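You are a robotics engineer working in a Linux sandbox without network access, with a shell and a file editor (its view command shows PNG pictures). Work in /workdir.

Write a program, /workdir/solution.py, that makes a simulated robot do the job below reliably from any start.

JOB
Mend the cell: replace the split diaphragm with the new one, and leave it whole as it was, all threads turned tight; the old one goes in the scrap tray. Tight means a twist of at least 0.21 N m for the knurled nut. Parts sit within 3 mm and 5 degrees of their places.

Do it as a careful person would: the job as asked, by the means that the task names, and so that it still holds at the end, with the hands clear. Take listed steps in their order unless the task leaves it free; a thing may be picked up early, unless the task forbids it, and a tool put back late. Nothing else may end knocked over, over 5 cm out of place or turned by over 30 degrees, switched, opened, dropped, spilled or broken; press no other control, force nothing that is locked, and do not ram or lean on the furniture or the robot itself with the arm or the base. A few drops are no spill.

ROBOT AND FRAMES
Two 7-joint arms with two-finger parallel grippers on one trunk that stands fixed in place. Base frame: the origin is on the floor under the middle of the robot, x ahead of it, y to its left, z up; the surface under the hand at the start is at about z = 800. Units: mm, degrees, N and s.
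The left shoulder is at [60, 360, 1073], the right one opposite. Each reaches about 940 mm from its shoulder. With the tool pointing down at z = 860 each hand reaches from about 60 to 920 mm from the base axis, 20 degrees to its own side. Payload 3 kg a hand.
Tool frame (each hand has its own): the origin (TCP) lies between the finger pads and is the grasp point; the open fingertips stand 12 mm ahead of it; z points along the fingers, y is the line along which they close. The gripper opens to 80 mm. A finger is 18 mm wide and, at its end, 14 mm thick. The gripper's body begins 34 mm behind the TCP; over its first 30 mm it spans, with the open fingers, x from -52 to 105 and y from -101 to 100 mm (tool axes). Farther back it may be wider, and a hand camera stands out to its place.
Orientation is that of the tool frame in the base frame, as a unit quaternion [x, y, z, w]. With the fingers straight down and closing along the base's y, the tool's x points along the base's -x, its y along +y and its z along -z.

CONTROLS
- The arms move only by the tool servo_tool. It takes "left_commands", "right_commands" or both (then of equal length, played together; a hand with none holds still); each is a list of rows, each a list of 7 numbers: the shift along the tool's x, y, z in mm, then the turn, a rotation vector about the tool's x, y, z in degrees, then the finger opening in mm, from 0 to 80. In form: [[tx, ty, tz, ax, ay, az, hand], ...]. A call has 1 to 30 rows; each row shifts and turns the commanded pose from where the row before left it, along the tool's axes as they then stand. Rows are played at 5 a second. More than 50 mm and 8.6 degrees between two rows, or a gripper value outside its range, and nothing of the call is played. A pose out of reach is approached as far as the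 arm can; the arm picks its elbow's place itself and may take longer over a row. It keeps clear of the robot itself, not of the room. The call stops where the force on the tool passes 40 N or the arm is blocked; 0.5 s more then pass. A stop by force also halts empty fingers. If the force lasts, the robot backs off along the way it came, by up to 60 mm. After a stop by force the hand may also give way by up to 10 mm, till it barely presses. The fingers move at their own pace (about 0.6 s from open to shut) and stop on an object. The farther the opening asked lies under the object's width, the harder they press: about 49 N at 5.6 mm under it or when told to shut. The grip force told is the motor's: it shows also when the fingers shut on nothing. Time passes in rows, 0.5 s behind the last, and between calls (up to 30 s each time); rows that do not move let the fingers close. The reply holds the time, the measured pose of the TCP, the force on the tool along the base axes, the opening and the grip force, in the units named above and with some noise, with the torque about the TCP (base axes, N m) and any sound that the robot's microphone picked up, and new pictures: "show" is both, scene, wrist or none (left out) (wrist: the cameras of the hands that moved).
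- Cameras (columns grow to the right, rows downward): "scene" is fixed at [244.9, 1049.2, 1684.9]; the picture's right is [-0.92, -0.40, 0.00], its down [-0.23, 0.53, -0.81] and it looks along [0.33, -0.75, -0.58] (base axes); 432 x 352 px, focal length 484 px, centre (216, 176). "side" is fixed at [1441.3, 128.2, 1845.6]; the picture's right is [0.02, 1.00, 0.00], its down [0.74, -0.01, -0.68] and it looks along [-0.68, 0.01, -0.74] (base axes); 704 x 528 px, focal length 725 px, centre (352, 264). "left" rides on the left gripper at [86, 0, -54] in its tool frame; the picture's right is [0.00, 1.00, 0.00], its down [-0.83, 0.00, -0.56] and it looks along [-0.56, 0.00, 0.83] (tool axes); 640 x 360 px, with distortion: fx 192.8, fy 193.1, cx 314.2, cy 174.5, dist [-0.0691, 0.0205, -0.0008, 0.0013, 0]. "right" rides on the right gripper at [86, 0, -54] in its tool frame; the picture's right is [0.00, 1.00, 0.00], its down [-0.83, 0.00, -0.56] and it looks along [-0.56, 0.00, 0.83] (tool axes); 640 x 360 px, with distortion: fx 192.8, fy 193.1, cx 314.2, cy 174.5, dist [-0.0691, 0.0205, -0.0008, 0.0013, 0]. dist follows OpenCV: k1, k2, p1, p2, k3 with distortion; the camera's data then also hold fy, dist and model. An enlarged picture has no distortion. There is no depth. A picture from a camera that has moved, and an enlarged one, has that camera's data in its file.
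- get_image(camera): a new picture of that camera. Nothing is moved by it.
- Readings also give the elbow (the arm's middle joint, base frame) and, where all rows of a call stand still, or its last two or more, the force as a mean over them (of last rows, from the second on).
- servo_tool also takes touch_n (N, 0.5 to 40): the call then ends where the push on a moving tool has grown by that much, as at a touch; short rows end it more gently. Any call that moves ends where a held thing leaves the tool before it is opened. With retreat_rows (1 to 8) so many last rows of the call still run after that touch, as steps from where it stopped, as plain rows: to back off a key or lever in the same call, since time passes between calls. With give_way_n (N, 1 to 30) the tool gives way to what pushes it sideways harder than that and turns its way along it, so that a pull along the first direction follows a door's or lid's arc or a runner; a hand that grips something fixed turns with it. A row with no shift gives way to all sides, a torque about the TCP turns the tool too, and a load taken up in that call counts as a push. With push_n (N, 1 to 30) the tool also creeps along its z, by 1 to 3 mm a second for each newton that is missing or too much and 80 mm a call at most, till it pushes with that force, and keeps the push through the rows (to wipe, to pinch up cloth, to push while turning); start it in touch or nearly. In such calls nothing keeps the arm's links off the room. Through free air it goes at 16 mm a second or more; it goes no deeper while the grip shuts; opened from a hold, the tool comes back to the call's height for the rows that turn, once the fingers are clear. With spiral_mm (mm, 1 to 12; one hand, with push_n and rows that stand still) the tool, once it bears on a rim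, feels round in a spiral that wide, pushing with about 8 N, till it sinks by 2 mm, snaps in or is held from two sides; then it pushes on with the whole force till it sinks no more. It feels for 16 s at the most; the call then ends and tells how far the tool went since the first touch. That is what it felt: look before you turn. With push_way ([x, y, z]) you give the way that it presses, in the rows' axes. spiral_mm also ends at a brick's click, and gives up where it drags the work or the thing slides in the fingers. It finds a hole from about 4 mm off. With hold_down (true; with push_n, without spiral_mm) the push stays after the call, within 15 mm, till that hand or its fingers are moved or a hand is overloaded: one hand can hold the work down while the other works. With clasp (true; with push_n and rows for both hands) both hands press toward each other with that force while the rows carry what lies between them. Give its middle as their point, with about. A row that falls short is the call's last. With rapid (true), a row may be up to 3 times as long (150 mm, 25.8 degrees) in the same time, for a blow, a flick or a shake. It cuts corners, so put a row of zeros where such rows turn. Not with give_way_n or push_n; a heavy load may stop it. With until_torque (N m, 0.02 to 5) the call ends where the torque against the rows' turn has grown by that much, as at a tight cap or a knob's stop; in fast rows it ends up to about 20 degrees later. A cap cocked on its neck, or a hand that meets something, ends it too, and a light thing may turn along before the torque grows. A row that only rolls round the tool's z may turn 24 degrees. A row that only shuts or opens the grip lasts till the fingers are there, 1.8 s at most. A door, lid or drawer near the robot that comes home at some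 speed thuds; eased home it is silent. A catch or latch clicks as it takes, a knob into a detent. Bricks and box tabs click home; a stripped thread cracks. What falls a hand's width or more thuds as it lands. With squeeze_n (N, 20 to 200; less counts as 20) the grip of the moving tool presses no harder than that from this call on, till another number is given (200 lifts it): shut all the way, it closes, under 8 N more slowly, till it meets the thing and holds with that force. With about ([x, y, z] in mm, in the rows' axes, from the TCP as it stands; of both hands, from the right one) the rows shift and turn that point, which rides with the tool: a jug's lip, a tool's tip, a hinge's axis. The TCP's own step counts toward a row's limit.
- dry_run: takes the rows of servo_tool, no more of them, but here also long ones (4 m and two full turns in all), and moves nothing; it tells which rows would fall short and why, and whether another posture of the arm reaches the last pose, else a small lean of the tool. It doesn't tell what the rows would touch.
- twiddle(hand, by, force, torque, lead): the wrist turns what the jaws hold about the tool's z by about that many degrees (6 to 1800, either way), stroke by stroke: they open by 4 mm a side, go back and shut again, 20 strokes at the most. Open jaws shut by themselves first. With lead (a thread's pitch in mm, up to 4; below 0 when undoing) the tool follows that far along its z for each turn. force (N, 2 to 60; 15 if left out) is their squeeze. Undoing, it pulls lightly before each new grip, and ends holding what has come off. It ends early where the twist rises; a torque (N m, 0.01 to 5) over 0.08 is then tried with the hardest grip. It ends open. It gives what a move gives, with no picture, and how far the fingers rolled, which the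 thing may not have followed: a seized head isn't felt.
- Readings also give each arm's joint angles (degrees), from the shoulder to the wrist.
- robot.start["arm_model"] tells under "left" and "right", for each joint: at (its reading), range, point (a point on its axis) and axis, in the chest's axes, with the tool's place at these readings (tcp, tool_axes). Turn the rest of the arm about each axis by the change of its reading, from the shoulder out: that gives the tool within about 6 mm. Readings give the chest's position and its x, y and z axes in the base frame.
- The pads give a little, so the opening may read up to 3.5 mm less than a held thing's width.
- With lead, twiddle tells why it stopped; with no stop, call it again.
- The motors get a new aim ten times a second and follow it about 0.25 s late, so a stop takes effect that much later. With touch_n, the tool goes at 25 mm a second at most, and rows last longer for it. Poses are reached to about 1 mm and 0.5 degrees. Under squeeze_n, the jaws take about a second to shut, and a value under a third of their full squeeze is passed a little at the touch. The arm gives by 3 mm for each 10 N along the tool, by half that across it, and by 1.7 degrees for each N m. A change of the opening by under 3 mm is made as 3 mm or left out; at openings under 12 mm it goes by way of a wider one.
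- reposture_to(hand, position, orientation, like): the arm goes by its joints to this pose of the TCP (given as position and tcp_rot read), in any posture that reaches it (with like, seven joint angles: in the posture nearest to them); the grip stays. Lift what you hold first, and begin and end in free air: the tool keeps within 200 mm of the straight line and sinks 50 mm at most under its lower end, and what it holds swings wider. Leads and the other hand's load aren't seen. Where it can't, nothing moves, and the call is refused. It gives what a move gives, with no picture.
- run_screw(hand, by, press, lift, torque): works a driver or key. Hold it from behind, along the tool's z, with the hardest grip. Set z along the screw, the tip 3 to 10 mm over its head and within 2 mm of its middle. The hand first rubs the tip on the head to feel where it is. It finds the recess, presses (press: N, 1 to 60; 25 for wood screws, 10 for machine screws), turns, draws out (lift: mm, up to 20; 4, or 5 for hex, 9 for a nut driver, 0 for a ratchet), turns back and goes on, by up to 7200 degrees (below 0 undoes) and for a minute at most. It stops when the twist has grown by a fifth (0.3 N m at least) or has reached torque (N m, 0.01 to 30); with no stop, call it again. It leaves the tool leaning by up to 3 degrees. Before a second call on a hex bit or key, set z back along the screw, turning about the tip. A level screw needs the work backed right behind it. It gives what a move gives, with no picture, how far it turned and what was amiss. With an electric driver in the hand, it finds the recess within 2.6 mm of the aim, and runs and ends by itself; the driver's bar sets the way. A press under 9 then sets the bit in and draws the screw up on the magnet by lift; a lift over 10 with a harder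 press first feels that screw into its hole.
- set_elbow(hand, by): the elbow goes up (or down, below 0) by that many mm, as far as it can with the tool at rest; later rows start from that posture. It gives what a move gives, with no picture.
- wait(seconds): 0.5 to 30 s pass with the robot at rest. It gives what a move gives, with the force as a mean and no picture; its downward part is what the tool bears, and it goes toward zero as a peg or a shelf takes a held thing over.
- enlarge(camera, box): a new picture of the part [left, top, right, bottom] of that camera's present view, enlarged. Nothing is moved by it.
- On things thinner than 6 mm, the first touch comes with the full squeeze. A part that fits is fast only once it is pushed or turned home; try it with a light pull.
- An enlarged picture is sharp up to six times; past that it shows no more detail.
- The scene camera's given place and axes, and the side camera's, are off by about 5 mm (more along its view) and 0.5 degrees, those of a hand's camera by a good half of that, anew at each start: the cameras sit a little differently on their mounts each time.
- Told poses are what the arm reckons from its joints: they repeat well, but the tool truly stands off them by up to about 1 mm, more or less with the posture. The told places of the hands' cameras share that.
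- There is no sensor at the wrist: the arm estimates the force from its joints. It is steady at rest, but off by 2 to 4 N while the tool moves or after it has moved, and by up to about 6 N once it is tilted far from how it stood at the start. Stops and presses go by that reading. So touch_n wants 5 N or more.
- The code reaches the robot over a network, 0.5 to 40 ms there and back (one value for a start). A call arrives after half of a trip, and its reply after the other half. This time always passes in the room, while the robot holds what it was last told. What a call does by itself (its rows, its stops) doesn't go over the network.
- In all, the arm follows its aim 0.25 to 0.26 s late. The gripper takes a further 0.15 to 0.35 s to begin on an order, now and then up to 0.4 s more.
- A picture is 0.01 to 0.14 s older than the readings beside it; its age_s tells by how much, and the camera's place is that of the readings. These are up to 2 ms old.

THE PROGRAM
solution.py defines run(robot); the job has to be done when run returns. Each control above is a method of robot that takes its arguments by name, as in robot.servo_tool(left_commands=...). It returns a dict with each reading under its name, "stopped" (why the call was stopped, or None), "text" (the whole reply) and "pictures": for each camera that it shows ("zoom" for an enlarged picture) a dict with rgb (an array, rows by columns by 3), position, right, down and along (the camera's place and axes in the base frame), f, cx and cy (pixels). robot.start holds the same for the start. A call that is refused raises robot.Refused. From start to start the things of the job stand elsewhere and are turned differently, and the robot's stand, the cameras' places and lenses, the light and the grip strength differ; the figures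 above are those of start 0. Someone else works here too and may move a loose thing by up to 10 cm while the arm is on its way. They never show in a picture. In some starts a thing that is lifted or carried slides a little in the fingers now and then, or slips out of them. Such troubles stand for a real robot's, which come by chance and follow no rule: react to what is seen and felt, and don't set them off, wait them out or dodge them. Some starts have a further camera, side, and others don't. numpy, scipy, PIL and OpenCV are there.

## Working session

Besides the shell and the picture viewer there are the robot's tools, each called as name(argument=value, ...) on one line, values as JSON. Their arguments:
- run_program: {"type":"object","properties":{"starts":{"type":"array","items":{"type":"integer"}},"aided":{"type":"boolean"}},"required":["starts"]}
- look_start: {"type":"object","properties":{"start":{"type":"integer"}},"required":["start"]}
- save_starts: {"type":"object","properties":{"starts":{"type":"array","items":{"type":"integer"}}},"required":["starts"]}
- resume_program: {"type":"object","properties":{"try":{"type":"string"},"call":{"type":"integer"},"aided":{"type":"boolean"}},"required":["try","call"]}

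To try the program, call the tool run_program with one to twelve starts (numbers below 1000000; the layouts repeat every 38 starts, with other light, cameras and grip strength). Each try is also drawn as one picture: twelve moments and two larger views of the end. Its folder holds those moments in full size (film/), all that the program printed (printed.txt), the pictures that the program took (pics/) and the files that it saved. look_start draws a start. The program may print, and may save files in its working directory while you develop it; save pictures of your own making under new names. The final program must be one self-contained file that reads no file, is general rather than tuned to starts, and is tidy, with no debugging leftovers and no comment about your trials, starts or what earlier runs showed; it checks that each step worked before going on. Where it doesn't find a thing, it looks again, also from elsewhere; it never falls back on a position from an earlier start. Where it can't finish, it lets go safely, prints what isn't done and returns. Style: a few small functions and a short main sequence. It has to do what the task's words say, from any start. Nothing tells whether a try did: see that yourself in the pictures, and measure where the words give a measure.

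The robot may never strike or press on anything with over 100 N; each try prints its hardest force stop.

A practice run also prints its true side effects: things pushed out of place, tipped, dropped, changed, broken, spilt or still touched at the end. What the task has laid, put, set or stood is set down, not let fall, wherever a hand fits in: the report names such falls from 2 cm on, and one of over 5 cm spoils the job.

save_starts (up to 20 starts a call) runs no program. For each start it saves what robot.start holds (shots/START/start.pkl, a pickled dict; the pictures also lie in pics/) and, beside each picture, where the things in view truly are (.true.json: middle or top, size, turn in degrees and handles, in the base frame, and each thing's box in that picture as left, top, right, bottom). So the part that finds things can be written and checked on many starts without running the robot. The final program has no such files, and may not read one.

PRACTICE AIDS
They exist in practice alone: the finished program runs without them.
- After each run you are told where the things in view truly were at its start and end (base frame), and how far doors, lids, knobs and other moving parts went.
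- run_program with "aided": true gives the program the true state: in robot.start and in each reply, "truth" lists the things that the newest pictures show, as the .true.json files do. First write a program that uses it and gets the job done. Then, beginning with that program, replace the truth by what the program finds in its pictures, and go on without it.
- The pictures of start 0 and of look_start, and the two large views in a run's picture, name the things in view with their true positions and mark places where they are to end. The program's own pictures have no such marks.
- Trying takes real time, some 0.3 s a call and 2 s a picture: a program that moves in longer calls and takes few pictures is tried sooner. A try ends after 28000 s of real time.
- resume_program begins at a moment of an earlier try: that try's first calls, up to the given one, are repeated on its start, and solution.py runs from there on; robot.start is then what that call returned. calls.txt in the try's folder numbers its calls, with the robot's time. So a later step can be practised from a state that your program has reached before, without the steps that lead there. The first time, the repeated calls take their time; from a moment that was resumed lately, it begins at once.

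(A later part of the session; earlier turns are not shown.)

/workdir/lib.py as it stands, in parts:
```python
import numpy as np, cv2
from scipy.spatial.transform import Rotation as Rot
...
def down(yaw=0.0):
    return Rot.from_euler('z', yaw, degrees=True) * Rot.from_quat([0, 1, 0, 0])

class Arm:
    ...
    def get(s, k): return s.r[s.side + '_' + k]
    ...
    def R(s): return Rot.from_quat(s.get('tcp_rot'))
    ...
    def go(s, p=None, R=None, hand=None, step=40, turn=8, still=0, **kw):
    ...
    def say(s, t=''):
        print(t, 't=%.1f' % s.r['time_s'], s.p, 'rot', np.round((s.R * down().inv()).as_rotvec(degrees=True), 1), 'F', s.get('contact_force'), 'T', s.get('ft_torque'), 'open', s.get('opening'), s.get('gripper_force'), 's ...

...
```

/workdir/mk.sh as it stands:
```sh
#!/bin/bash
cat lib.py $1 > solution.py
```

```bash
cd /workdir; ls -R runs/003_start10; cat runs/003_start10/calls.txt; cat runs/003_start10/pics/*zoom*.json | head -c 600
```

```text
runs/003_start10:
calls.txt
film
film.png
pics
printed.txt
solution.py

runs/003_start10/film:
00_0s.png
01_0s.png
02_0s.png
03_6s.png
04_6s.png
05_6s.png
06_6s.png
07_6s.png
08_6s.png
09_10s.png
10_10s.png
11_10s.png

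runs/003_start10/pics:
000_left.json
000_left.png
000_right.json
000_right.png
000_scene.json
000_scene.png
000_side.json
000_side.png
001_zoom.json
001_zoom.png
002_left.json
002_left.png
003_left.json
003_left.png
004_zoom.json
004_zoom.png
005_left.json
005_left.png
007_zoom.json
007_zoom.png
008_left.json
008_left.png
009_zoom.json
009_zoom.png
010_left.json
010_left.png
011_zoom.json
011_zoom.png
1 0.1 s enlarge
2 2.2 s servo_tool
3 4.1 s servo_tool
4 4.2 s enlarge
5 6.3 s servo_tool
6 6.3 s enlarge
7 7.9 s servo_tool
8 7.9 s enlarge
9 9.8 s servo_tool
10 9.9 s enlarge
{"position": [487.8, -797.8, 1149.2], "right": [0.9847, -0.1741, 0.0], "down": [-0.047, -0.2657, -0.9629], "along": [0.1677, 0.9482, -0.2698], "f": 1198.7, "cx": 63.1, "cy": 244.0, "age_s": 0.027}{"position": [529.1, 65.2, 986.4], "right": [-0.0012, 1.0, 0.001], "down": [0.2703, -0.0007, 0.9628], "along": [0.9628, 0.0014, -0.2703], "f": 272.6, "cx": 312.3, "cy": 231.1, "age_s": 0.043}{"position": [564.7, 65.4, 985.1], "right": [-0.0004, 1.0, -0.0024], "down": [0.8281, 0.0018, 0.5605], "along": [0.5605, -0.0018, -0.8281], "f": 316.3, "cx": 319.2, "cy": 195.4, "age_s": 0.041}{"position": [474.3,
```

View /workdir/runs/003_start10/pics/001_zoom.png

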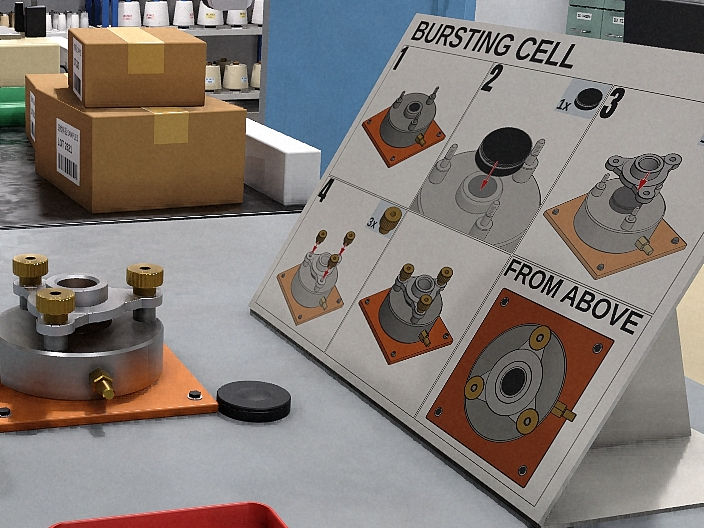

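View /workdir/runs/003_start10/pics/004_zoom.png

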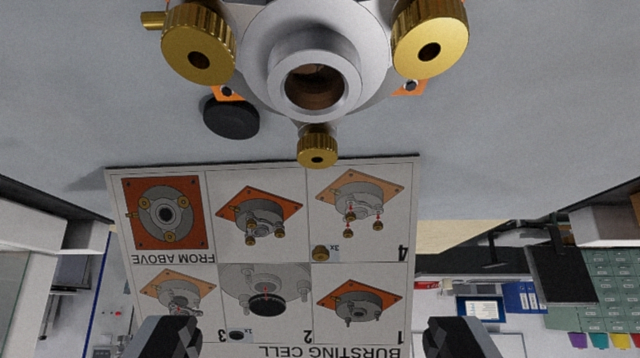

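View /workdir/runs/003_start10/pics/007_zoom.png

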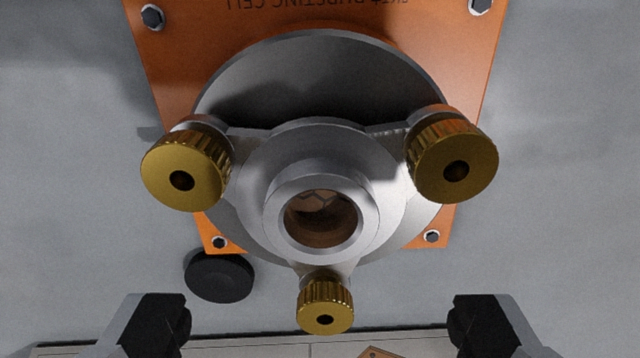

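View /workdir/runs/003_start10/pics/009_zoom.png

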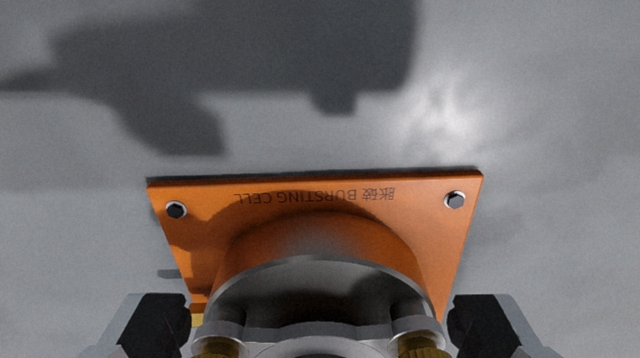

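View /workdir/runs/003_start10/pics/011_zoom.png

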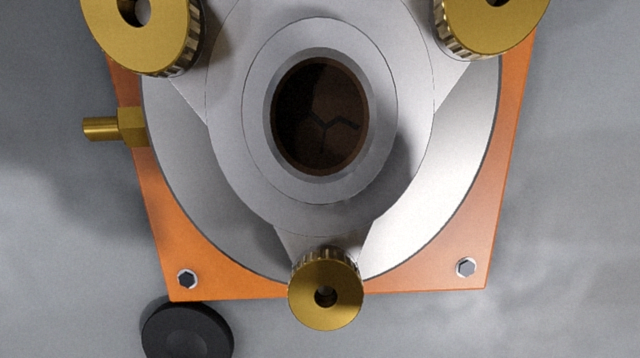

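```bash
cd /workdir; cat > summ2.py <<'E'
import pickle,json,glob,numpy as np
for s in range(38):
    d=pickle.load(open(f'shots/{s}/start.pkl','rb'))
    T={}
    for f in glob.glob(f'shots/{s}/pics/*.true.json'):
        for t in json.load(open(f))['things']:
            if 'centre' in t: T[(t['name'],tuple(t['centre']))]=t
    sh={h:np.array(d['arm_model'][h]['point'][0]) for h in ('left','right')}
    out=[]
    for n in ('knurled nut','split diaphragm','new diaphragm','scrap tray'):
        P=[np.array(k[1]) for k in T if k[0]==n]
        if P: out.append((n[:5],[int(max(np.linalg.norm((p-sh[h])[:2]) for p in P)) for h in sh]))
    print(s,sh['left'],sh['right'],d['chest position'],out)
E
python3 summ2.py
cat > e2.py <<'E'
def run(robot):
    A=Arm(robot,'left')
    c=np.array([650,66,852.])
    A.go([760,0,1020],down(0)*Rot.from_euler('y',-35,degrees=True),still=2,show='wrist'); A.say()
    for box in ([160,20,400,150],[300,20,520,150],[160,120,400,250],[300,120,520,250]):
        r=robot.enlarge(camera='left', box=box)
    n=np.array([621,112,876.])
    A.go(n+[0,0,80],down(0),hand=45,still=2,show='wrist'); A.say()
    A.go(n+[0,0,8],down(0),hand=45,still=2,step=15,touch_n=10,show='wrist'); A.say()
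    r=robot.enlarge(camera='left', box=[220,170,410,330])
    r=robot.twiddle(hand='left',by=-360,force=30,torque=0.5,lead=-1.25); A.r=r; A.say(); print(r['text'])
    r=robot.enlarge(camera='left', box=[220,170,410,330]); print(r.get('truth'))
    r=robot.twiddle(hand='left',by=-360,force=30,torque=0.5,lead=-1.25); A.r=r; A.say(); print(r['text'])
    r=robot.enlarge(camera='left', box=[220,170,410,330]); print(r.get('truth'))
E
./mk.sh e2.py
```

```text
0 [ 60. 360.   0.] [  60. -360.    0.] [-0.0, -0.2, 1073.0] [('knurl', [752, 885]), ('split', [699, 844]), ('new d', [775, 803]), ('scrap', [663, 619])]
1 [ 60. 360.   0.] [  60. -360.    0.] [0.1, 0.0, 1073.0] [('knurl', [720, 752]), ('split', [672, 707]), ('new d', [700, 596]), ('scrap', [857, 557])]
2 [ 60. 360.   0.] [  60. -360.    0.] [0.0, -0.0, 1073.1] [('knurl', [762, 955]), ('split', [711, 909]), ('new d', [672, 754]), ('scrap', [832, 791])]
3 [ 60. 360.   0.] [  60. -360.    0.] [-0.0, 0.0, 1072.9] [('knurl', [729, 755]), ('split', [680, 710]), ('new d', [739, 602]), ('scrap', [862, 559])]
4 [ 60. 360.   0.] [  60. -360.    0.] [0.0, -0.0, 1073.1] [('knurl', [749, 713]), ('split', [701, 668]), ('new d', [720, 445]), ('scrap', [889, 527])]
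5 [ 60. 360.   0.] [  60. -360.    0.] [0.1, -0.0, 1073.0] [('knurl', [782, 812]), ('split', [732, 767]), ('new d', [651, 616]), ('scrap', [895, 618])]
6 [ 60. 360.   0.] [  60. -360.    0.] [0.0, -0.1, 1073.0] [('knurl', [691, 896]), ('split', [638, 854]), ('new d', [491, 695]), ('scrap', [764, 810])]
7 [ 60. 360.   0.] [  60. -360.    0.] [-0.1, -0.0, 1072.9] [('knurl', [778, 1018]), ('split', [725, 973]), ('new d', [831, 951]), ('scrap', [711, 744])]
8 [ 60. 360.   0.] [  60. -360.    0.] [0.0, -0.0, 1073.0] [('knurl', [682, 790]), ('split', [632, 747]), ('new d', [753, 827]), ('scrap', [805, 577])]
9 [ 60. 360.   0.] [  60. -360.    0.] [-0.1, 0.1, 1073.1] [('knurl', [809, 845]), ('split', [758, 800]), ('new d', [879, 756]), ('scrap', [916, 656])]
10 [ 60. 360.   0.] [  60. -360.    0.] [0.0, -0.1, 1072.8] [('knurl', [706, 773]), ('split', [659, 727]), ('new d', [799, 787]), ('scrap', [856, 593])]
11 [ 60. 360.   0.] [  60. -360.    0.] [-0.1, 0.2, 1073.0] [('knurl', [765, 857]), ('split', [714, 811]), ('new d', [736, 689]), ('scrap', [880, 669])]
12 [ 60. 360.   0.] [  60. -360.    0.] [0.2, -0.0, 1073.2] [('knurl', [690, 758]), ('split', [643, 713]), ('new d', [760, 661]), ('scrap', [651, 508])]
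13 [ 60. 360.   0.] [  60. -360.    0.] [-0.1, -0.1, 1072.7] [('knurl', [738, 832]), ('split', [687, 788]), ('new d', [894, 811]), ('scrap', [738, 554])]
14 [ 60. 360.   0.] [  60. -360.    0.] [-0.0, 0.1, 1073.0] [('knurl', [652, 889]), ('split', [600, 847]), ('new d', [583, 572]), ('scrap', [733, 777])]
15 [ 60. 360.   0.] [  60. -360.    0.] [-0.0, 0.0, 1072.9] [('knurl', [672, 762]), ('split', [625, 719]), ('new d', [650, 551]), ('scrap', [814, 561])]
16 [ 60. 360.   0.] [  60. -360.    0.] [0.1, 0.0, 1073.0] [('knurl', [691, 822]), ('split', [640, 783]), ('new d', [488, 721]), ('scrap', [742, 669])]
17 [ 60. 360.   0.] [  60. -360.    0.] [0.1, -0.0, 1073.2] [('knurl', [764, 989]), ('split', [711, 945]), ('new d', [765, 884]), ('scrap', [710, 703])]
18 [ 60. 360.   0.] [  60. -360.    0.] [-0.0, 0.1, 1072.8] [('knurl', [706, 849]), ('split', [657, 805]), ('new d', [735, 754]), ('scrap', [780, 667])]
19 [ 60. 360.   0.] [  60. -360.    0.] [0.0, -0.0, 1073.1] [('knurl', [733, 877]), ('split', [681, 833]), ('new d', [834, 822]), ('scrap', [734, 673])]
20 [ 60. 360.   0.] [  60. -360.    0.] [0.0, -0.1, 1072.9] [('knurl', [752, 951]), ('new d', [672, 779]), ('scrap', [816, 854])]
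21 [ 60. 360.   0.] [  60. -360.    0.] [-0.0, 0.0, 1073.1] [('knurl', [725, 796]), ('split', [676, 751]), ('new d', [518, 608]), ('scrap', [812, 673])]
22 [ 60. 360.   0.] [  60. -360.    0.] [-0.0, 0.0, 1073.1] [('knurl', [697, 771]), ('split', [648, 728]), ('new d', [621, 528]), ('scrap', [784, 652])]
23 [ 60. 360.   0.] [  60. -360.    0.] [0.3, 0.0, 1073.1] [('knurl', [630, 853]), ('split', [578, 811]), ('new d', [682, 780]), ('scrap', [623, 561])]
24 [ 60. 360.   0.] [  60. -360.    0.] [-0.1, 0.2, 1073.0] [('knurl', [785, 978]), ('split', [732, 934]), ('new d', [695, 750])]
25 [ 60. 360.   0.] [  60. -360.    0.] [-0.1, -0.2, 1073.0] [('knurl', [709, 867]), ('split', [656, 826]), ('new d', [672, 542]), ('scrap', [748, 699])]
26 [ 60. 360.   0.] [  60. -360.    0.] [-0.1, -0.0, 1072.9] [('knurl', [674, 805]), ('split', [626, 759]), ('new d', [460, 697]), ('scrap', [822, 620])]
27 [ 60. 360.   0.] [  60. -360.    0.] [0.1, 0.1, 1073.1] [('knurl', [782, 844]), ('split', [734, 797]), ('new d', [868, 816]), ('scrap', [911, 673])]
28 [ 60. 360.   0.] [  60. -360.    0.] [0.1, 0.1, 1072.9] [('knurl', [772, 835]), ('split', [720, 792]), ('new d', [571, 692]), ('scrap', [856, 712])]
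29 [ 60. 360.   0.] [  60. -360.    0.] [0.1, -0.0, 1072.9] [('knurl', [770, 917]), ('split', [717, 874]), ('new d', [741, 760]), ('scrap', [842, 697])]
30 [ 60. 360.   0.] [  60. -360.    0.] [0.1, 0.0, 1073.1] [('knurl', [773, 840]), ('split', [720, 798]), ('new d', [624, 688]), ('scrap', [857, 618])]
31 [ 60. 360.   0.] [  60. -360.    0.] [-0.0, -0.0, 1073.1] [('knurl', [730, 704]), ('split', [683, 660]), ('new d', [815, 650]), ('scrap', [798, 470])]
32 [ 60. 360.   0.] [  60. -360.    0.] [-0.2, 0.0, 1073.1] [('knurl', [776, 875]), ('split', [726, 828]), ('new d', [881, 829]), ('scrap', [779, 645])]
33 [ 60. 360.   0.] [  60. -360.    0.] [0.1, 0.1, 1073.0] [('knurl', [708, 767]), ('split', [660, 722]), ('new d', [736, 873]), ('scrap', [846, 573])]
34 [ 60. 360.   0.] [  60. -360.    0.] [0.0, 0.1, 1073.0] [('knurl', [659, 862]), ('split', [606, 822]), ('new d', [430, 711]), ('scrap', [670, 574])]
35 [ 60. 360.   0.] [  60. -360.    0.] [-0.1, -0.2, 1073.0] [('knurl', [691, 842]), ('split', [638, 802]), ('new d', [682, 717]), ('scrap', [648, 559])]
36 [ 60. 360.   0.] [  60. -360.    0.] [-0.0, -0.1, 1073.0] [('knurl', [738, 751]), ('split', [692, 703]), ('new d', [776, 826]), ('scrap', [769, 594])]
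37 [ 60. 360.   0.] [  60. -360.    0.] [0.1, 0.1, 1072.9] [('knurl', [814, 806]), ('split', [763, 760]), ('new d', [702, 609]), ('scrap', [912, 648])]
```

run_program(starts=[10], aided=true)

```text
start 10: the program ran to its end; ended at 85 s after 12 calls; force stops 0; side effects: none; picture: runs/004_start10/film.png
truly, at the start (base frame, mm): new diaphragm middle [767.0, -14.0, 805.0], turned -69.0 degrees; clamp flange middle [663.0, 67.0, 869.0], turned -87.0 degrees; knurled nut middle [704.0, 69.0, 876.0], turned -87.0 degrees; knurled nut middle [625.0, 18.0, 876.0], turned -87.0 degrees; knurled nut middle [621.0, 112.0, 876.0], turned -87.0 degrees; split diaphragm middle [650.0, 66.0, 852.0], turned -87.0 degrees; scrap tray top [646.0, -264.0, 803.0], turned -87.0 degrees; scrap tray middle [646.0, -264.0, 815.0], turned -87.0 degrees
truly, at the end (base frame, mm): new diaphragm middle [767.0, -14.0, 805.0], turned -69.0 degrees; clamp flange middle [663.0, 67.0, 869.0], turned -87.0 degrees; knurled nut middle [704.0, 69.0, 876.0], turned -87.0 degrees; knurled nut middle [625.0, 18.0, 876.0], turned -87.0 degrees; knurled nut middle [621.0, 112.0, 879.0], turned -87.0 degrees; split diaphragm middle [650.0, 66.0, 852.0], turned -87.0 degrees; scrap tray top [646.0, -264.0, 803.0], turned -87.0 degrees; scrap tray middle [646.0, -264.0, 815.0], turned -87.0 degrees; leaflet middle [949.0, -1.0, 933.0], turned -85.0 degrees
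op': [646.0, -264.0, 803.0], 'size': [86.0, 106.0], 'yaw': -87.0}, {'name': 'scrap tray', 'centre': [646.0, -264.0, 815.0], 'size': [110.0, 130.0, 30.0], 'yaw': -87.0, 'tilt': 0, 'foot_top_z': [800.0, 830.0]}, {'name': 'leaflet', 'centre': [949.0, -1.0, 933.0], 'size': [420.0, 193.0, 265.0], 'yaw': -85.0, 'tilt': 0, 'foot_top_z': [800.0, 1065.0]}]
 t=84.6 [621.2 112.  894.8] rot [-0.3  0.2  0. ] F [-2.3, 0.2, 1.9] T [0.02, -0.11, -0.01] open 43.0 0.0 stop None
time_s: 84.6
left_position: [621.2, 112.0, 894.8]
left_tcp_rot: [0.0, 1.0, -0.003, -0.002]
left_contact_force: [-2.3, 0.2, 1.9]
left_mean force: [-2.2, 0.26, 1.9]
left_ft_torque: [0.02, -0.11, -0.01]
left_opening: 43.0
left_gripper_force: 0.0
left_joint angles: [34.8, 24.5, -11.5, 113.1, 7.6, 43.0, 18.7]
left_elbow: [237.8, 257.1, 1326.9]
right_position: [642.1, -260.2, 1124.2]
right_tcp_rot: [0.0, 1.0, 0.0, 0.0]
right_contact_force: [0.2, -1.5, 0.3]
right_mean force: [0.15, -1.53, 0.32]
right_ft_torque: [0.15, -0.08, -0.05]
right_opening: 80.0
right_gripper_force: 0.2
right_joint angles: [6.3, 5.6, 3.5, 103.6, -0.4, 70.8, 10.0]
right_elbow: [172.0, -342.0, 1378.9]
chest position: [0.0, -0.1, 1072.8]
chest axes: [[1.0, 0.0, 0.0], [0.0, 1.0, 0.0], [0.0, 0.0, 1.0]]
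fingers rolled: -360.0
strokes: 4
[{'name': 'new diaphragm', 'centre': [767.0, -14.0, 805.0], 'size': [54.0, 54.0, 11.0], 'yaw': -69.0, 'tilt': 0, 'foot_top_z': [800.0, 811.0]}, {'name': 'clamp flange', 'centre': [663.0, 67.0, 869.0], 'size': [121.0, 108.0, 21.0], 'yaw': -87.0, 'tilt': 0, 'foot_top_z': [858.0, 879.0]}, {'name': 'knurled nut', 'centre': [704.0, 69.0, 876.0], 'size': [28.0, 27.0, 20.0], 'yaw': -87.0, 'tilt': 0, 'foot_top_z': [866.0, 886.0]}, {'name': 'knurled nut', 'centre': [625.0, 18.0, 876.0], 'size': [28.0, 27.0, 20.0], 'yaw': -87.0, 'tilt': 0, 'foot_top_z': [866.0, 886.0]}, {'name': 'knurled nut', 'centre': [621.0, 112.0, 879.0], 'size': [28.0, 27.0, 20.0], 'yaw': -87.0, 'tilt': 0, 'foot_top_z': [869.0, 889.0]}, {'name': 'split diaphragm', 'centre': [650.0, 66.0, 852.0], 'size': [54.0, 54.0, 11.0], 'yaw': -87.0, 'tilt': 0, 'foot_top_z': [847.0, 858.0]}, {'name': 'scrap tray', 'top': [646.0, -264.0, 803.0], 'size': [86.0, 106.0], 'yaw': -87.0}, {'name': 'scrap tray', 'centre': [646.0, -264.0, 815.0], 'size': [110.0, 130.0, 30.0], 'yaw': -87.0, 'tilt': 0, 'foot_top_z': [800.0, 830.0]}, {'name': 'leaflet', 'centre': [949.0, -1.0, 933.0], 'size': [420.0, 193.0, 265.0], 'yaw': -85.0, 'tilt': 0, 'foot_top_z': [800.0, 1065.0]}]
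```

```bash
cd /workdir; ls runs/004_start10/pics; cat runs/004_start10/calls.txt; grep -v "^\[{" runs/004_start10/printed.txt | grep -v -E "^(right_|chest)" | cut -c1-300
cat > mont.py <<'E'
import sys
from PIL import Image, ImageDraw
out,cols=sys.argv[1],int(sys.argv[2]); fs=sys.argv[3:]
ims=[Image.open(f).convert('RGB') for f in fs]
w=max(i.width for i in ims);h=max(i.height for i in ims)
rows=(len(ims)+cols-1)//cols
M=Image.new('RGB',(w*cols,h*rows))
for k,(i,f) in enumerate(zip(ims,fs)):
    ImageDraw.Draw(i).text((3,3),f.split('/')[-1],fill=(255,255,0))
    M.paste(i,((k%cols)*w,(k//cols)*h))
if M.width>1920: M=M.resize((1920,M.height*1920//M.width),Image.LANCZOS)
M.save(out)
E
python3 mont.py pics/a.png 2 $(ls runs/004_start10/pics/*zoom.png)
```

```text
000_left.json
000_left.png
000_right.json
000_right.png
000_scene.json
000_scene.png
000_side.json
000_side.png
001_left.json
001_left.png
002_zoom.json
002_zoom.png
003_zoom.json
003_zoom.png
004_zoom.json
004_zoom.png
005_zoom.json
005_zoom.png
006_left.json
006_left.png
008_left.json
008_left.png
009_zoom.json
009_zoom.png
012_zoom.json
012_zoom.png
015_zoom.json
015_zoom.png
1 3.0 s servo_tool
2 3.0 s enlarge
3 3.0 s enlarge
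4 3.0 s enlarge
5 3.1 s enlarge
6 5.0 s servo_tool
7 8.6 s servo_tool
8 8.6 s enlarge
9 46.8 s twiddle
10 46.8 s enlarge
11 84.6 s twiddle
12 84.6 s enlarge
 t=3.0 [ 7.5930e+02 -8.0000e-01  1.0194e+03] rot [  0.  -34.9  -0.1] F [-3.4, -2.4, -1.2] T [0.27, -0.32, 0.1] open 80.0 0.0 stop None
 t=5.0 [621.1 111.9 956.2] rot [ 0.  -0.2 -0.1] F [-1.5, -0.2, 0.3] T [0.12, 0.04, -0.01] open 45.0 0.1 stop None
 t=8.6 [621.1 112.2 891.1] rot [0.  0.2 0. ] F [-1.6, 1.2, 3.7] T [-0.07, -0.05, 0.07] open 45.0 0.0 stop stopped in row 6 (left hand): the force on the tool changed by as much as was asked; the commanded pose now lies on the row's line, as far along as the tool got
 t=46.8 [620.8 111.9 892.7] rot [-0.1  0.2  0.1] F [-2.4, 0.6, 0.7] T [-0.08, -0.21, -0.05] open 42.2 0.0 stop None
time_s: 46.8
left_position: [620.8, 111.9, 892.7]
left_tcp_rot: [-0.001, 1.0, -0.001, -0.002]
left_contact_force: [-2.4, 0.6, 0.7]
left_mean force: [-2.4, 0.45, 0.64]
left_ft_torque: [-0.08, -0.21, -0.05]
left_opening: 42.2
left_gripper_force: 0.0
left_joint angles: [35.3, 24.9, -12.0, 112.9, 7.6, 43.1, 18.9]
left_elbow: [237.8, 255.0, 1325.8]
fingers rolled: -360.0
strokes: 4
 t=84.6 [621.2 112.  894.8] rot [-0.3  0.2  0. ] F [-2.3, 0.2, 1.9] T [0.02, -0.11, -0.01] open 43.0 0.0 stop None
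time_s: 84.6
left_position: [621.2, 112.0, 894.8]
left_tcp_rot: [0.0, 1.0, -0.003, -0.002]
left_contact_force: [-2.3, 0.2, 1.9]
left_mean force: [-2.2, 0.26, 1.9]
left_ft_torque: [0.02, -0.11, -0.01]
left_opening: 43.0
left_gripper_force: 0.0
left_joint angles: [34.8, 24.5, -11.5, 113.1, 7.6, 43.0, 18.7]
left_elbow: [237.8, 257.1, 1326.9]
fingers rolled: -360.0
strokes: 4
```

View /workdir/pics/a.png

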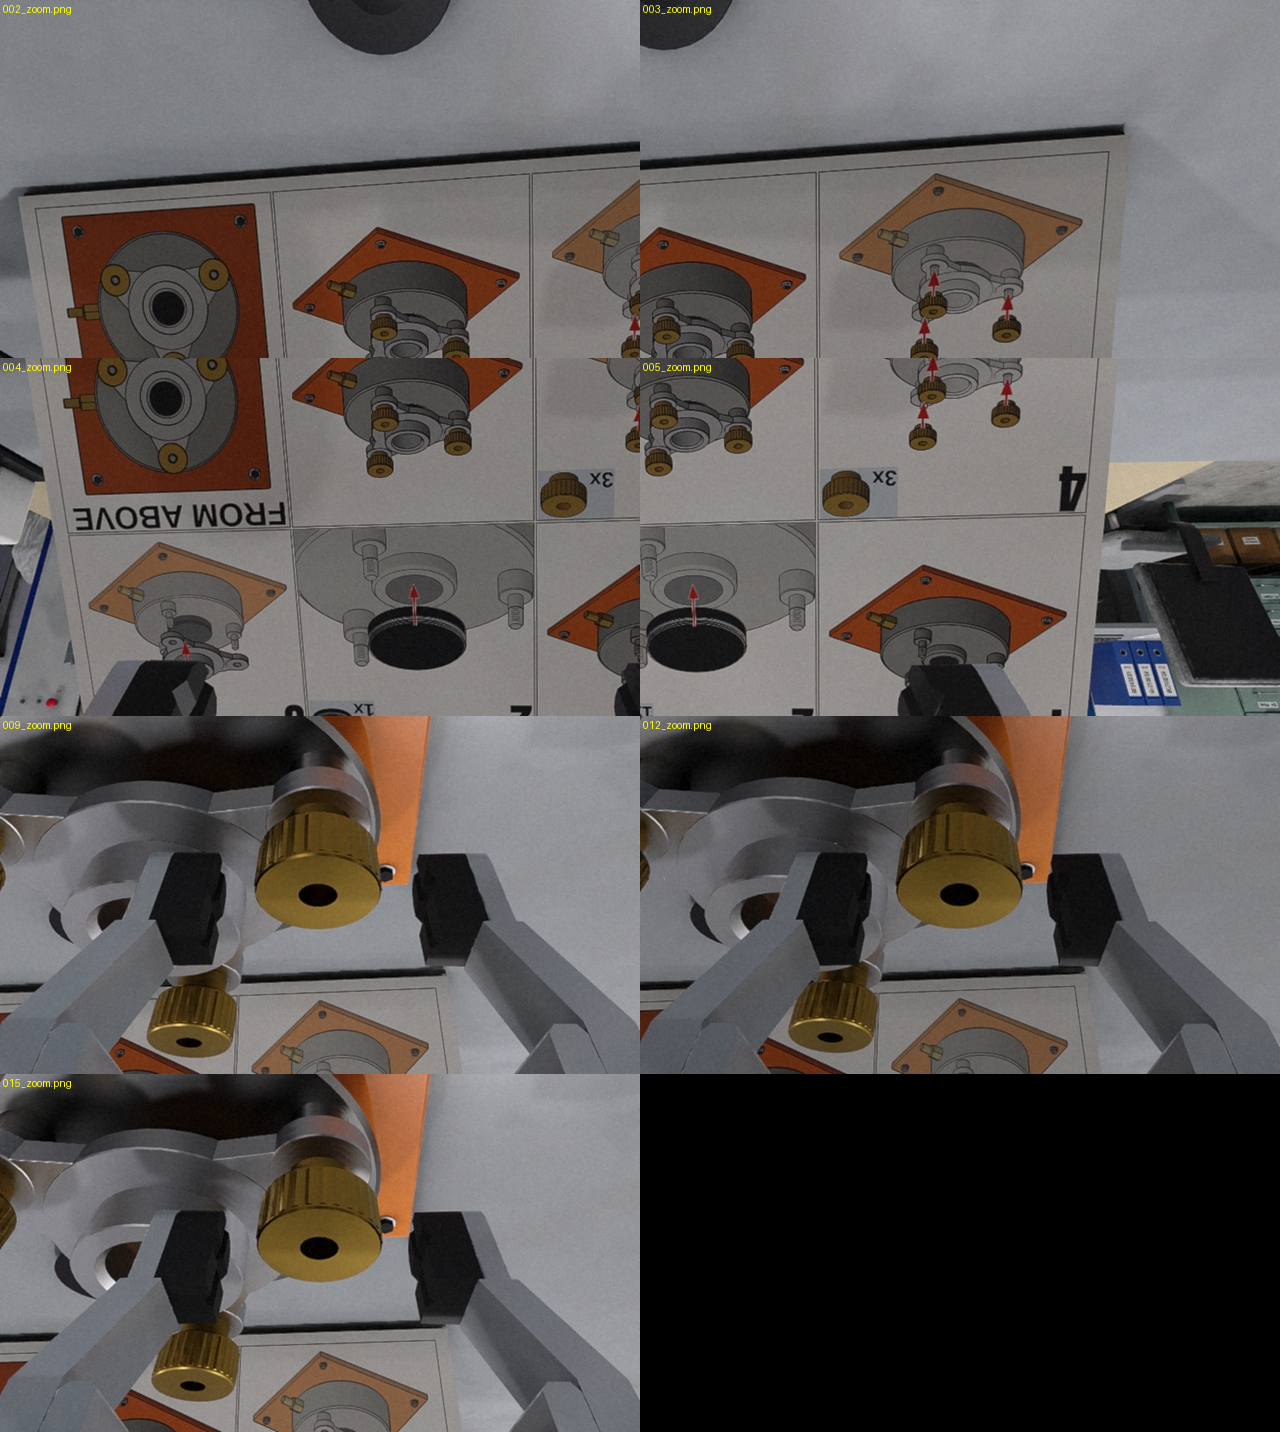

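```bash
cd /workdir; cat >> lib.py <<'E'

def extra(r):
    return [l for l in r['text'].split('\n') if not l.startswith(('left_', 'right_', 'chest', 'time_s'))]

def tell(r, *names):
    for t in r.get('truth', []):
        if 'centre' in t and t['name'] in names: print('   ', t['name'], t['centre'], t.get('yaw'), t.get('tilt'), t.get('foot_top_z'))
E
cat > e3.py <<'E'
import time
def run(robot):
    A=Arm(robot,'left')
    A.r=robot.wait(seconds=0.5); A.hand=43; A.say()
    for k in range(6):
        t0=time.time()
        r=robot.twiddle(hand='left',by=-720,force=30,torque=0.5,lead=-1.25); A.r=r; A.say(); print(extra(r), [k for k in r if not k.startswith(('left','right'))], time.time()-t0)
        z=robot.enlarge(camera='left', box=[220,170,410,330]); tell(z,'knurled nut')
        if A.get('opening')<30: break
    A.go(A.p+[0,0,20],hand=0 if A.get('opening')<30 else 43,touch_n=10,still=2); A.say()
    z=robot.enlarge(camera='left', box=[220,170,410,330]); tell(z,'knurled nut')
E
./mk.sh e3.py
```

```text
(no output)
```

resume_program(try="004_start10", call=12, aided=true)

```text
start 10: the program ran to its end; ended at 268 s after 9 calls; force stops 0; side effects: burst nut is still touched; picture: runs/005_start10/film.png
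truly, at the start (base frame, mm): new diaphragm middle [767.0, -14.0, 805.0], turned -69.0 degrees; clamp flange middle [663.0, 67.0, 869.0], turned -87.0 degrees; knurled nut middle [704.0, 69.0, 876.0], turned -87.0 degrees; knurled nut middle [625.0, 18.0, 876.0], turned -87.0 degrees; knurled nut middle [621.0, 112.0, 876.0], turned -87.0 degrees; split diaphragm middle [650.0, 66.0, 852.0], turned -87.0 degrees; scrap tray top [646.0, -264.0, 803.0], turned -87.0 degrees; scrap tray middle [646.0, -264.0, 815.0], turned -87.0 degrees
truly, at the end (base frame, mm): new diaphragm middle [767.0, -14.0, 805.0], turned -69.0 degrees; clamp flange middle [663.0, 67.0, 869.0], turned -87.0 degrees; knurled nut middle [704.0, 69.0, 876.0], turned -87.0 degrees; knurled nut middle [625.0, 18.0, 876.0], turned -87.0 degrees; knurled nut middle [621.0, 112.0, 909.0], turned -22.0 degrees; split diaphragm middle [650.0, 66.0, 852.0], turned -87.0 degrees; scrap tray top [646.0, -264.0, 803.0], turned -87.0 degrees; scrap tray middle [646.0, -264.0, 815.0], turned -87.0 degrees; leaflet middle [949.0, -1.0, 933.0], turned -85.0 degrees
 t=85.6 [621.1 112.  894.9] rot [-0.3  0.2  0. ] F [-2.2, 0.3, 1.8] T [0.01, -0.1, -0.01] open 43.0 0.1 stop None
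 t=151.4 [621.1 112.4 897.8] rot [-0.5  0.7  0.5] F [-1.5, 0.9, 2.1] T [-0.04, 0.05, 0.0] open 41.9 0.0 stop None
['fingers rolled: -720.0', 'strokes: 6'] ['stopped', 'text', 'time_s', 'chest position', 'chest axes', 'fingers rolled', 'strokes', 'truth', 'pictures'] 99.31492257118225
    knurled nut [704.0, 69.0, 876.0] -87.0 0 [866.0, 886.0]
    knurled nut [625.0, 18.0, 876.0] -87.0 0 [866.0, 886.0]
    knurled nut [621.0, 112.0, 881.0] -85.0 0 [871.0, 891.0]
 t=217.6 [621.6 112.2 901.3] rot [-0.6  1.   0.8] F [-1.8, -0.1, 0.6] T [0.12, -0.07, -0.1] open 41.9 0.0 stop None
['fingers rolled: -720.0', 'strokes: 6'] ['stopped', 'text', 'time_s', 'chest position', 'chest axes', 'fingers rolled', 'strokes', 'truth', 'pictures'] 100.09069633483887
    knurled nut [704.0, 69.0, 876.0] -87.0 0 [866.0, 886.0]
    knurled nut [625.0, 18.0, 876.0] -87.0 0 [866.0, 886.0]
    knurled nut [621.0, 112.0, 884.0] -82.0 0 [874.0, 894.0]
 t=265.9 [621.4 112.2 908.9] rot [1.000e-01 1.500e+00 1.109e+02] F [-1.0, 0.3, 0.1] T [0.03, 0.01, -0.11] open 26.7 27.7 stop it has come off its thread and is still held
['fingers rolled: -470.0', 'strokes: 6', 'stopped: it has come off its thread and is still held'] ['stopped', 'text', 'time_s', 'chest position', 'chest axes', 'fingers rolled', 'strokes', 'truth', 'pictures'] 77.48070216178894
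    knurled nut [704.0, 69.0, 876.0] -87.0 0 [866.0, 886.0]
    knurled nut [625.0, 18.0, 876.0] -87.0 0 [866.0, 886.0]
    knurled nut [621.0, 112.0, 889.0] -22.0 4 [878.0, 900.0]
 t=267.6 [621.8 112.3 928.7] rot [1.000e-01 1.500e+00 1.109e+02] F [-1.9, 0.8, 0.9] T [-0.13, -0.07, -0.03] open 26.6 46.6 stop None
    knurled nut [704.0, 69.0, 876.0] -87.0 0 [866.0, 886.0]
    knurled nut [625.0, 18.0, 876.0] -87.0 0 [866.0, 886.0]
    knurled nut [621.0, 112.0, 909.0] -22.0 4 [898.0, 920.0]
```

```bash
cd /workdir; d=$(ls -d runs/* | tail -1); echo $d; cat $d/printed.txt; python3 mont.py pics/a.png 2 $(ls $d/pics/*zoom.png | tail -6)
```

```text
runs/005_start10
 t=85.6 [621.1 112.  894.9] rot [-0.3  0.2  0. ] F [-2.2, 0.3, 1.8] T [0.01, -0.1, -0.01] open 43.0 0.1 stop None
 t=151.4 [621.1 112.4 897.8] rot [-0.5  0.7  0.5] F [-1.5, 0.9, 2.1] T [-0.04, 0.05, 0.0] open 41.9 0.0 stop None
['fingers rolled: -720.0', 'strokes: 6'] ['stopped', 'text', 'time_s', 'chest position', 'chest axes', 'fingers rolled', 'strokes', 'truth', 'pictures'] 99.31492257118225
    knurled nut [704.0, 69.0, 876.0] -87.0 0 [866.0, 886.0]
    knurled nut [625.0, 18.0, 876.0] -87.0 0 [866.0, 886.0]
    knurled nut [621.0, 112.0, 881.0] -85.0 0 [871.0, 891.0]
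 t=217.6 [621.6 112.2 901.3] rot [-0.6  1.   0.8] F [-1.8, -0.1, 0.6] T [0.12, -0.07, -0.1] open 41.9 0.0 stop None
['fingers rolled: -720.0', 'strokes: 6'] ['stopped', 'text', 'time_s', 'chest position', 'chest axes', 'fingers rolled', 'strokes', 'truth', 'pictures'] 100.09069633483887
    knurled nut [704.0, 69.0, 876.0] -87.0 0 [866.0, 886.0]
    knurled nut [625.0, 18.0, 876.0] -87.0 0 [866.0, 886.0]
    knurled nut [621.0, 112.0, 884.0] -82.0 0 [874.0, 894.0]
 t=265.9 [621.4 112.2 908.9] rot [1.000e-01 1.500e+00 1.109e+02] F [-1.0, 0.3, 0.1] T [0.03, 0.01, -0.11] open 26.7 27.7 stop it has come off its thread and is still held
['fingers rolled: -470.0', 'strokes: 6', 'stopped: it has come off its thread and is still held'] ['stopped', 'text', 'time_s', 'chest position', 'chest axes', 'fingers rolled', 'strokes', 'truth', 'pictures'] 77.48070216178894
    knurled nut [704.0, 69.0, 876.0] -87.0 0 [866.0, 886.0]
    knurled nut [625.0, 18.0, 876.0] -87.0 0 [866.0, 886.0]
    knurled nut [621.0, 112.0, 889.0] -22.0 4 [878.0, 900.0]
 t=267.6 [621.8 112.3 928.7] rot [1.000e-01 1.500e+00 1.109e+02] F [-1.9, 0.8, 0.9] T [-0.13, -0.07, -0.03] open 26.6 46.6 stop None
    knurled nut [704.0, 69.0, 876.0] -87.0 0 [866.0, 886.0]
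    knurled nut [625.0, 18.0, 876.0] -87.0 0 [866.0, 886.0]
    knurled nut [621.0, 112.0, 909.0] -22.0 4 [898.0, 920.0]
```

View /workdir/pics/a.png

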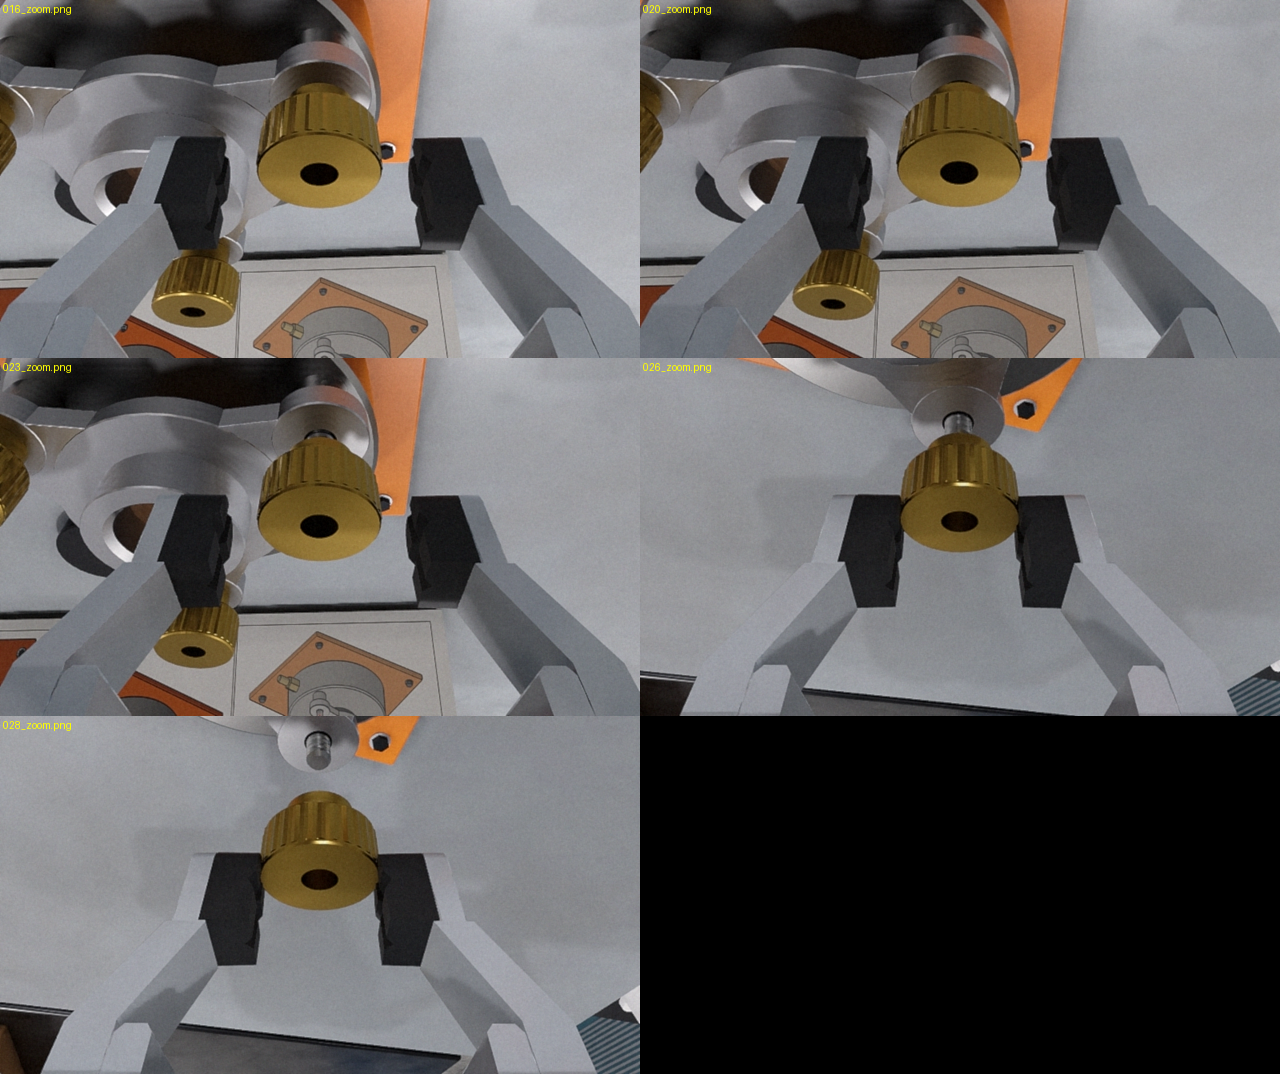

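```bash
cd /workdir; sed -i 's/^import numpy as np, cv2/import numpy as np, cv2, time\nnp.set_printoptions(suppress=True, precision=2, linewidth=200)/' lib.py
cat >> lib.py <<'E'

def yaw_of(R):
    y = R.apply([0, 1, 0])
    return np.degrees(np.arctan2(-y[0], y[1]))

def roll(A, deg, dz=0.0, hand=None, step=24):
    n = int(np.ceil(abs(deg) / step - 1e-9))
    return [[0, 0, -dz / n, 0, 0, -deg / n, A.hand if hand is None else hand]] * n
E
cat > e4.py <<'E'
def run(robot):
    A=Arm(robot,'left')
    t0=time.time()
    for d in (795,800,804,807,810,815):
        tgt=np.array([60+d*np.cos(-0.4),360+d*np.sin(-0.4),893])
        r=robot.dry_run(left_commands=[[*[float(v) for v in A.R.inv().apply(tgt-A.p)],0,0,0,80]]); print(d, r['text'][:400], list(r))
    n=np.array([621,112,892.6])
    A.go(n+[0,0,50],down(0),hand=38,still=1); A.say()
    j7=A.get('joint angles')[6]
    A.rows(roll(A,-170-j7)); A.say(); print(A.get('joint angles'))
    A.go(n+[0.8,0,0],down(yaw_of(A.R)),still=1,step=20); A.say()
    for k in range(14):
        A.rows([[0]*6+[0]]); A.say('shut')
        try:
            A.rows(roll(A,240,0.83+2)+[[0]*6+[0]]); A.say('turned'); 
        except robot.Refused as e:
            print('refused',e); A.rows(roll(A,240,0.83+2)+[[0]*6+[0]],rapid=True); A.say('turned'); 
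        print(A.get('joint angles'), extra(A.r))
        if k in (0,5,9,10,11,12):
            z=robot.enlarge(camera='left', box=[260,200,370,300]); tell(z,'knurled nut')
        A.rows([[0,0,2,0,0,0,0],[0]*6+[36]]); A.say('open')
        A.rows(roll(A,-240,-0.83 if k<6 else 0)); A.say('back')
        print(time.time()-t0)
E
./mk.sh e4.py
```

```text
(no output)
```

run_program(starts=[10], aided=true)

```text
start 10: the program ran to its end; ended at 114 s after 71 calls; force stops 0; side effects: none; picture: runs/006_start10/film.png
truly, at the start (base frame, mm): new diaphragm middle [767.0, -14.0, 805.0], turned -69.0 degrees; clamp flange middle [663.0, 67.0, 869.0], turned -87.0 degrees; knurled nut middle [704.0, 69.0, 876.0], turned -87.0 degrees; knurled nut middle [625.0, 18.0, 876.0], turned -87.0 degrees; knurled nut middle [621.0, 112.0, 876.0], turned -87.0 degrees; split diaphragm middle [650.0, 66.0, 852.0], turned -87.0 degrees; scrap tray top [646.0, -264.0, 803.0], turned -87.0 degrees; scrap tray middle [646.0, -264.0, 815.0], turned -87.0 degrees
truly, at the end (base frame, mm): new diaphragm middle [767.0, -14.0, 805.0], turned -69.0 degrees; clamp flange middle [663.0, 67.0, 869.0], turned -87.0 degrees; knurled nut middle [704.0, 69.0, 876.0], turned -87.0 degrees; knurled nut middle [625.0, 18.0, 876.0], turned -87.0 degrees; knurled nut middle [621.0, 112.0, 884.0], turned 41.0 degrees; split diaphragm middle [650.0, 66.0, 852.0], turned -87.0 degrees; scrap tray top [646.0, -264.0, 803.0], turned -87.0 degrees; scrap tray middle [646.0, -264.0, 815.0], turned -87.0 degrees; leaflet middle [949.0, -1.0, 933.0], turned -85.0 degrees
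2 [875.0, 896.0]
open t=88.4 [621.4 112.8 897.2] rot [-0.1  0.2 42.6] F [-0.5, 0.8, 0.6] T [-0.02, 0.05, -0.06] open 36.6 0.0 stop None
back t=90.9 [621.4 112.3 898.1] rot [  0.3  -0.3 162.1] F [-2.0, 0.9, 1.9] T [-0.03, -0.19, -0.13] open 36.6 0.1 stop None
159.88325762748718
shut t=92.0 [621.4 112.5 897.6] rot [  0.5  -0.3 162.3] F [-2.4, 0.1, 0.8] T [0.05, -0.15, -0.06] open 27.0 48.6 stop None
turned t=94.7 [621.7 112.4 899.9] rot [ 0.4  0.1 42.5] F [-2.1, -0.6, 0.0] T [0.16, -0.21, 0.07] open 27.0 48.1 stop None
[25.0, 23.7, -1.3, 112.8, 0.5, 43.9, 65.9] ["left joints allow a turn about the tool's z of: [310.0, -90.0]"]
    knurled nut [704.0, 69.0, 876.0] -87.0 0 [866.0, 886.0]
    knurled nut [625.0, 18.0, 876.0] -87.0 0 [866.0, 886.0]
    knurled nut [622.0, 112.0, 886.0] -82.0 1 [876.0, 896.0]
open t=96.1 [621.5 112.5 898.6] rot [ 0.4  0.1 42.5] F [-1.9, -1.2, 3.0] T [0.28, -0.16, 0.06] open 36.2 0.0 stop None
back t=98.6 [621.9 112.4 899.1] rot [  0.2  -0.  162.1] F [-0.9, -0.3, -0.1] T [0.05, -0.01, 0.03] open 36.2 0.1 stop None
172.73018050193787
shut t=99.7 [621.3 112.4 899. ] rot [  0.2  -0.  162.4] F [-1.3, -0.5, 1.3] T [-0.01, -0.09, -0.01] open 26.6 48.0 stop None
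turned t=102.5 [621.1 112.4 901.3] rot [ 0.4  0.4 42.6] F [-2.2, 0.2, 0.6] T [0.02, -0.13, -0.08] open 26.6 48.6 stop None
[24.9, 23.6, -1.1, 112.7, 0.6, 44.1, 65.9] ["left joints allow a turn about the tool's z of: [310.0, -90.0]"]
    knurled nut [704.0, 69.0, 876.0] -87.0 0 [866.0, 886.0]
    knurled nut [625.0, 18.0, 876.0] -87.0 0 [866.0, 886.0]
    knurled nut [621.0, 112.0, 886.0] 157.0 1 [876.0, 896.0]
open t=103.8 [621.1 112.4 899.3] rot [ 0.4  0.4 42.6] F [-1.4, 1.3, 0.5] T [-0.04, -0.12, -0.04] open 36.5 0.1 stop None
back t=106.3 [621.3 112.1 899.5] rot [  0.3  -0.  162.4] F [-1.1, 0.2, 3.3] T [0.09, -0.11, -0.02] open 36.5 0.1 stop None
185.40862131118774
shut t=107.5 [621.5 112.3 899.7] rot [  0.3  -0.  162.5] F [-2.2, 0.0, 0.3] T [-0.03, -0.17, -0.01] open 25.9 47.6 stop None
turned t=110.2 [621.8 112.4 902.4] rot [ 0.1  0.4 42.7] F [-1.0, 0.5, -0.2] T [-0.06, -0.05, -0.06] open 25.9 47.9 stop None
[24.7, 23.5, -1.0, 112.7, 0.8, 44.1, 65.9] ["left joints allow a turn about the tool's z of: [310.0, -90.0]"]
open t=111.5 [621.4 112.7 900.7] rot [ 0.1  0.4 42.7] F [-1.1, 0.2, -0.4] T [0.05, -0.03, 0.01] open 35.8 0.1 stop None
back t=114.0 [621.5 112.4 900.5] rot [  0.3   0.2 162.2] F [-1.4, 1.7, 1.0] T [-0.16, -0.06, -0.04] open 35.8 0.1 stop None
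198.38062453269958
```

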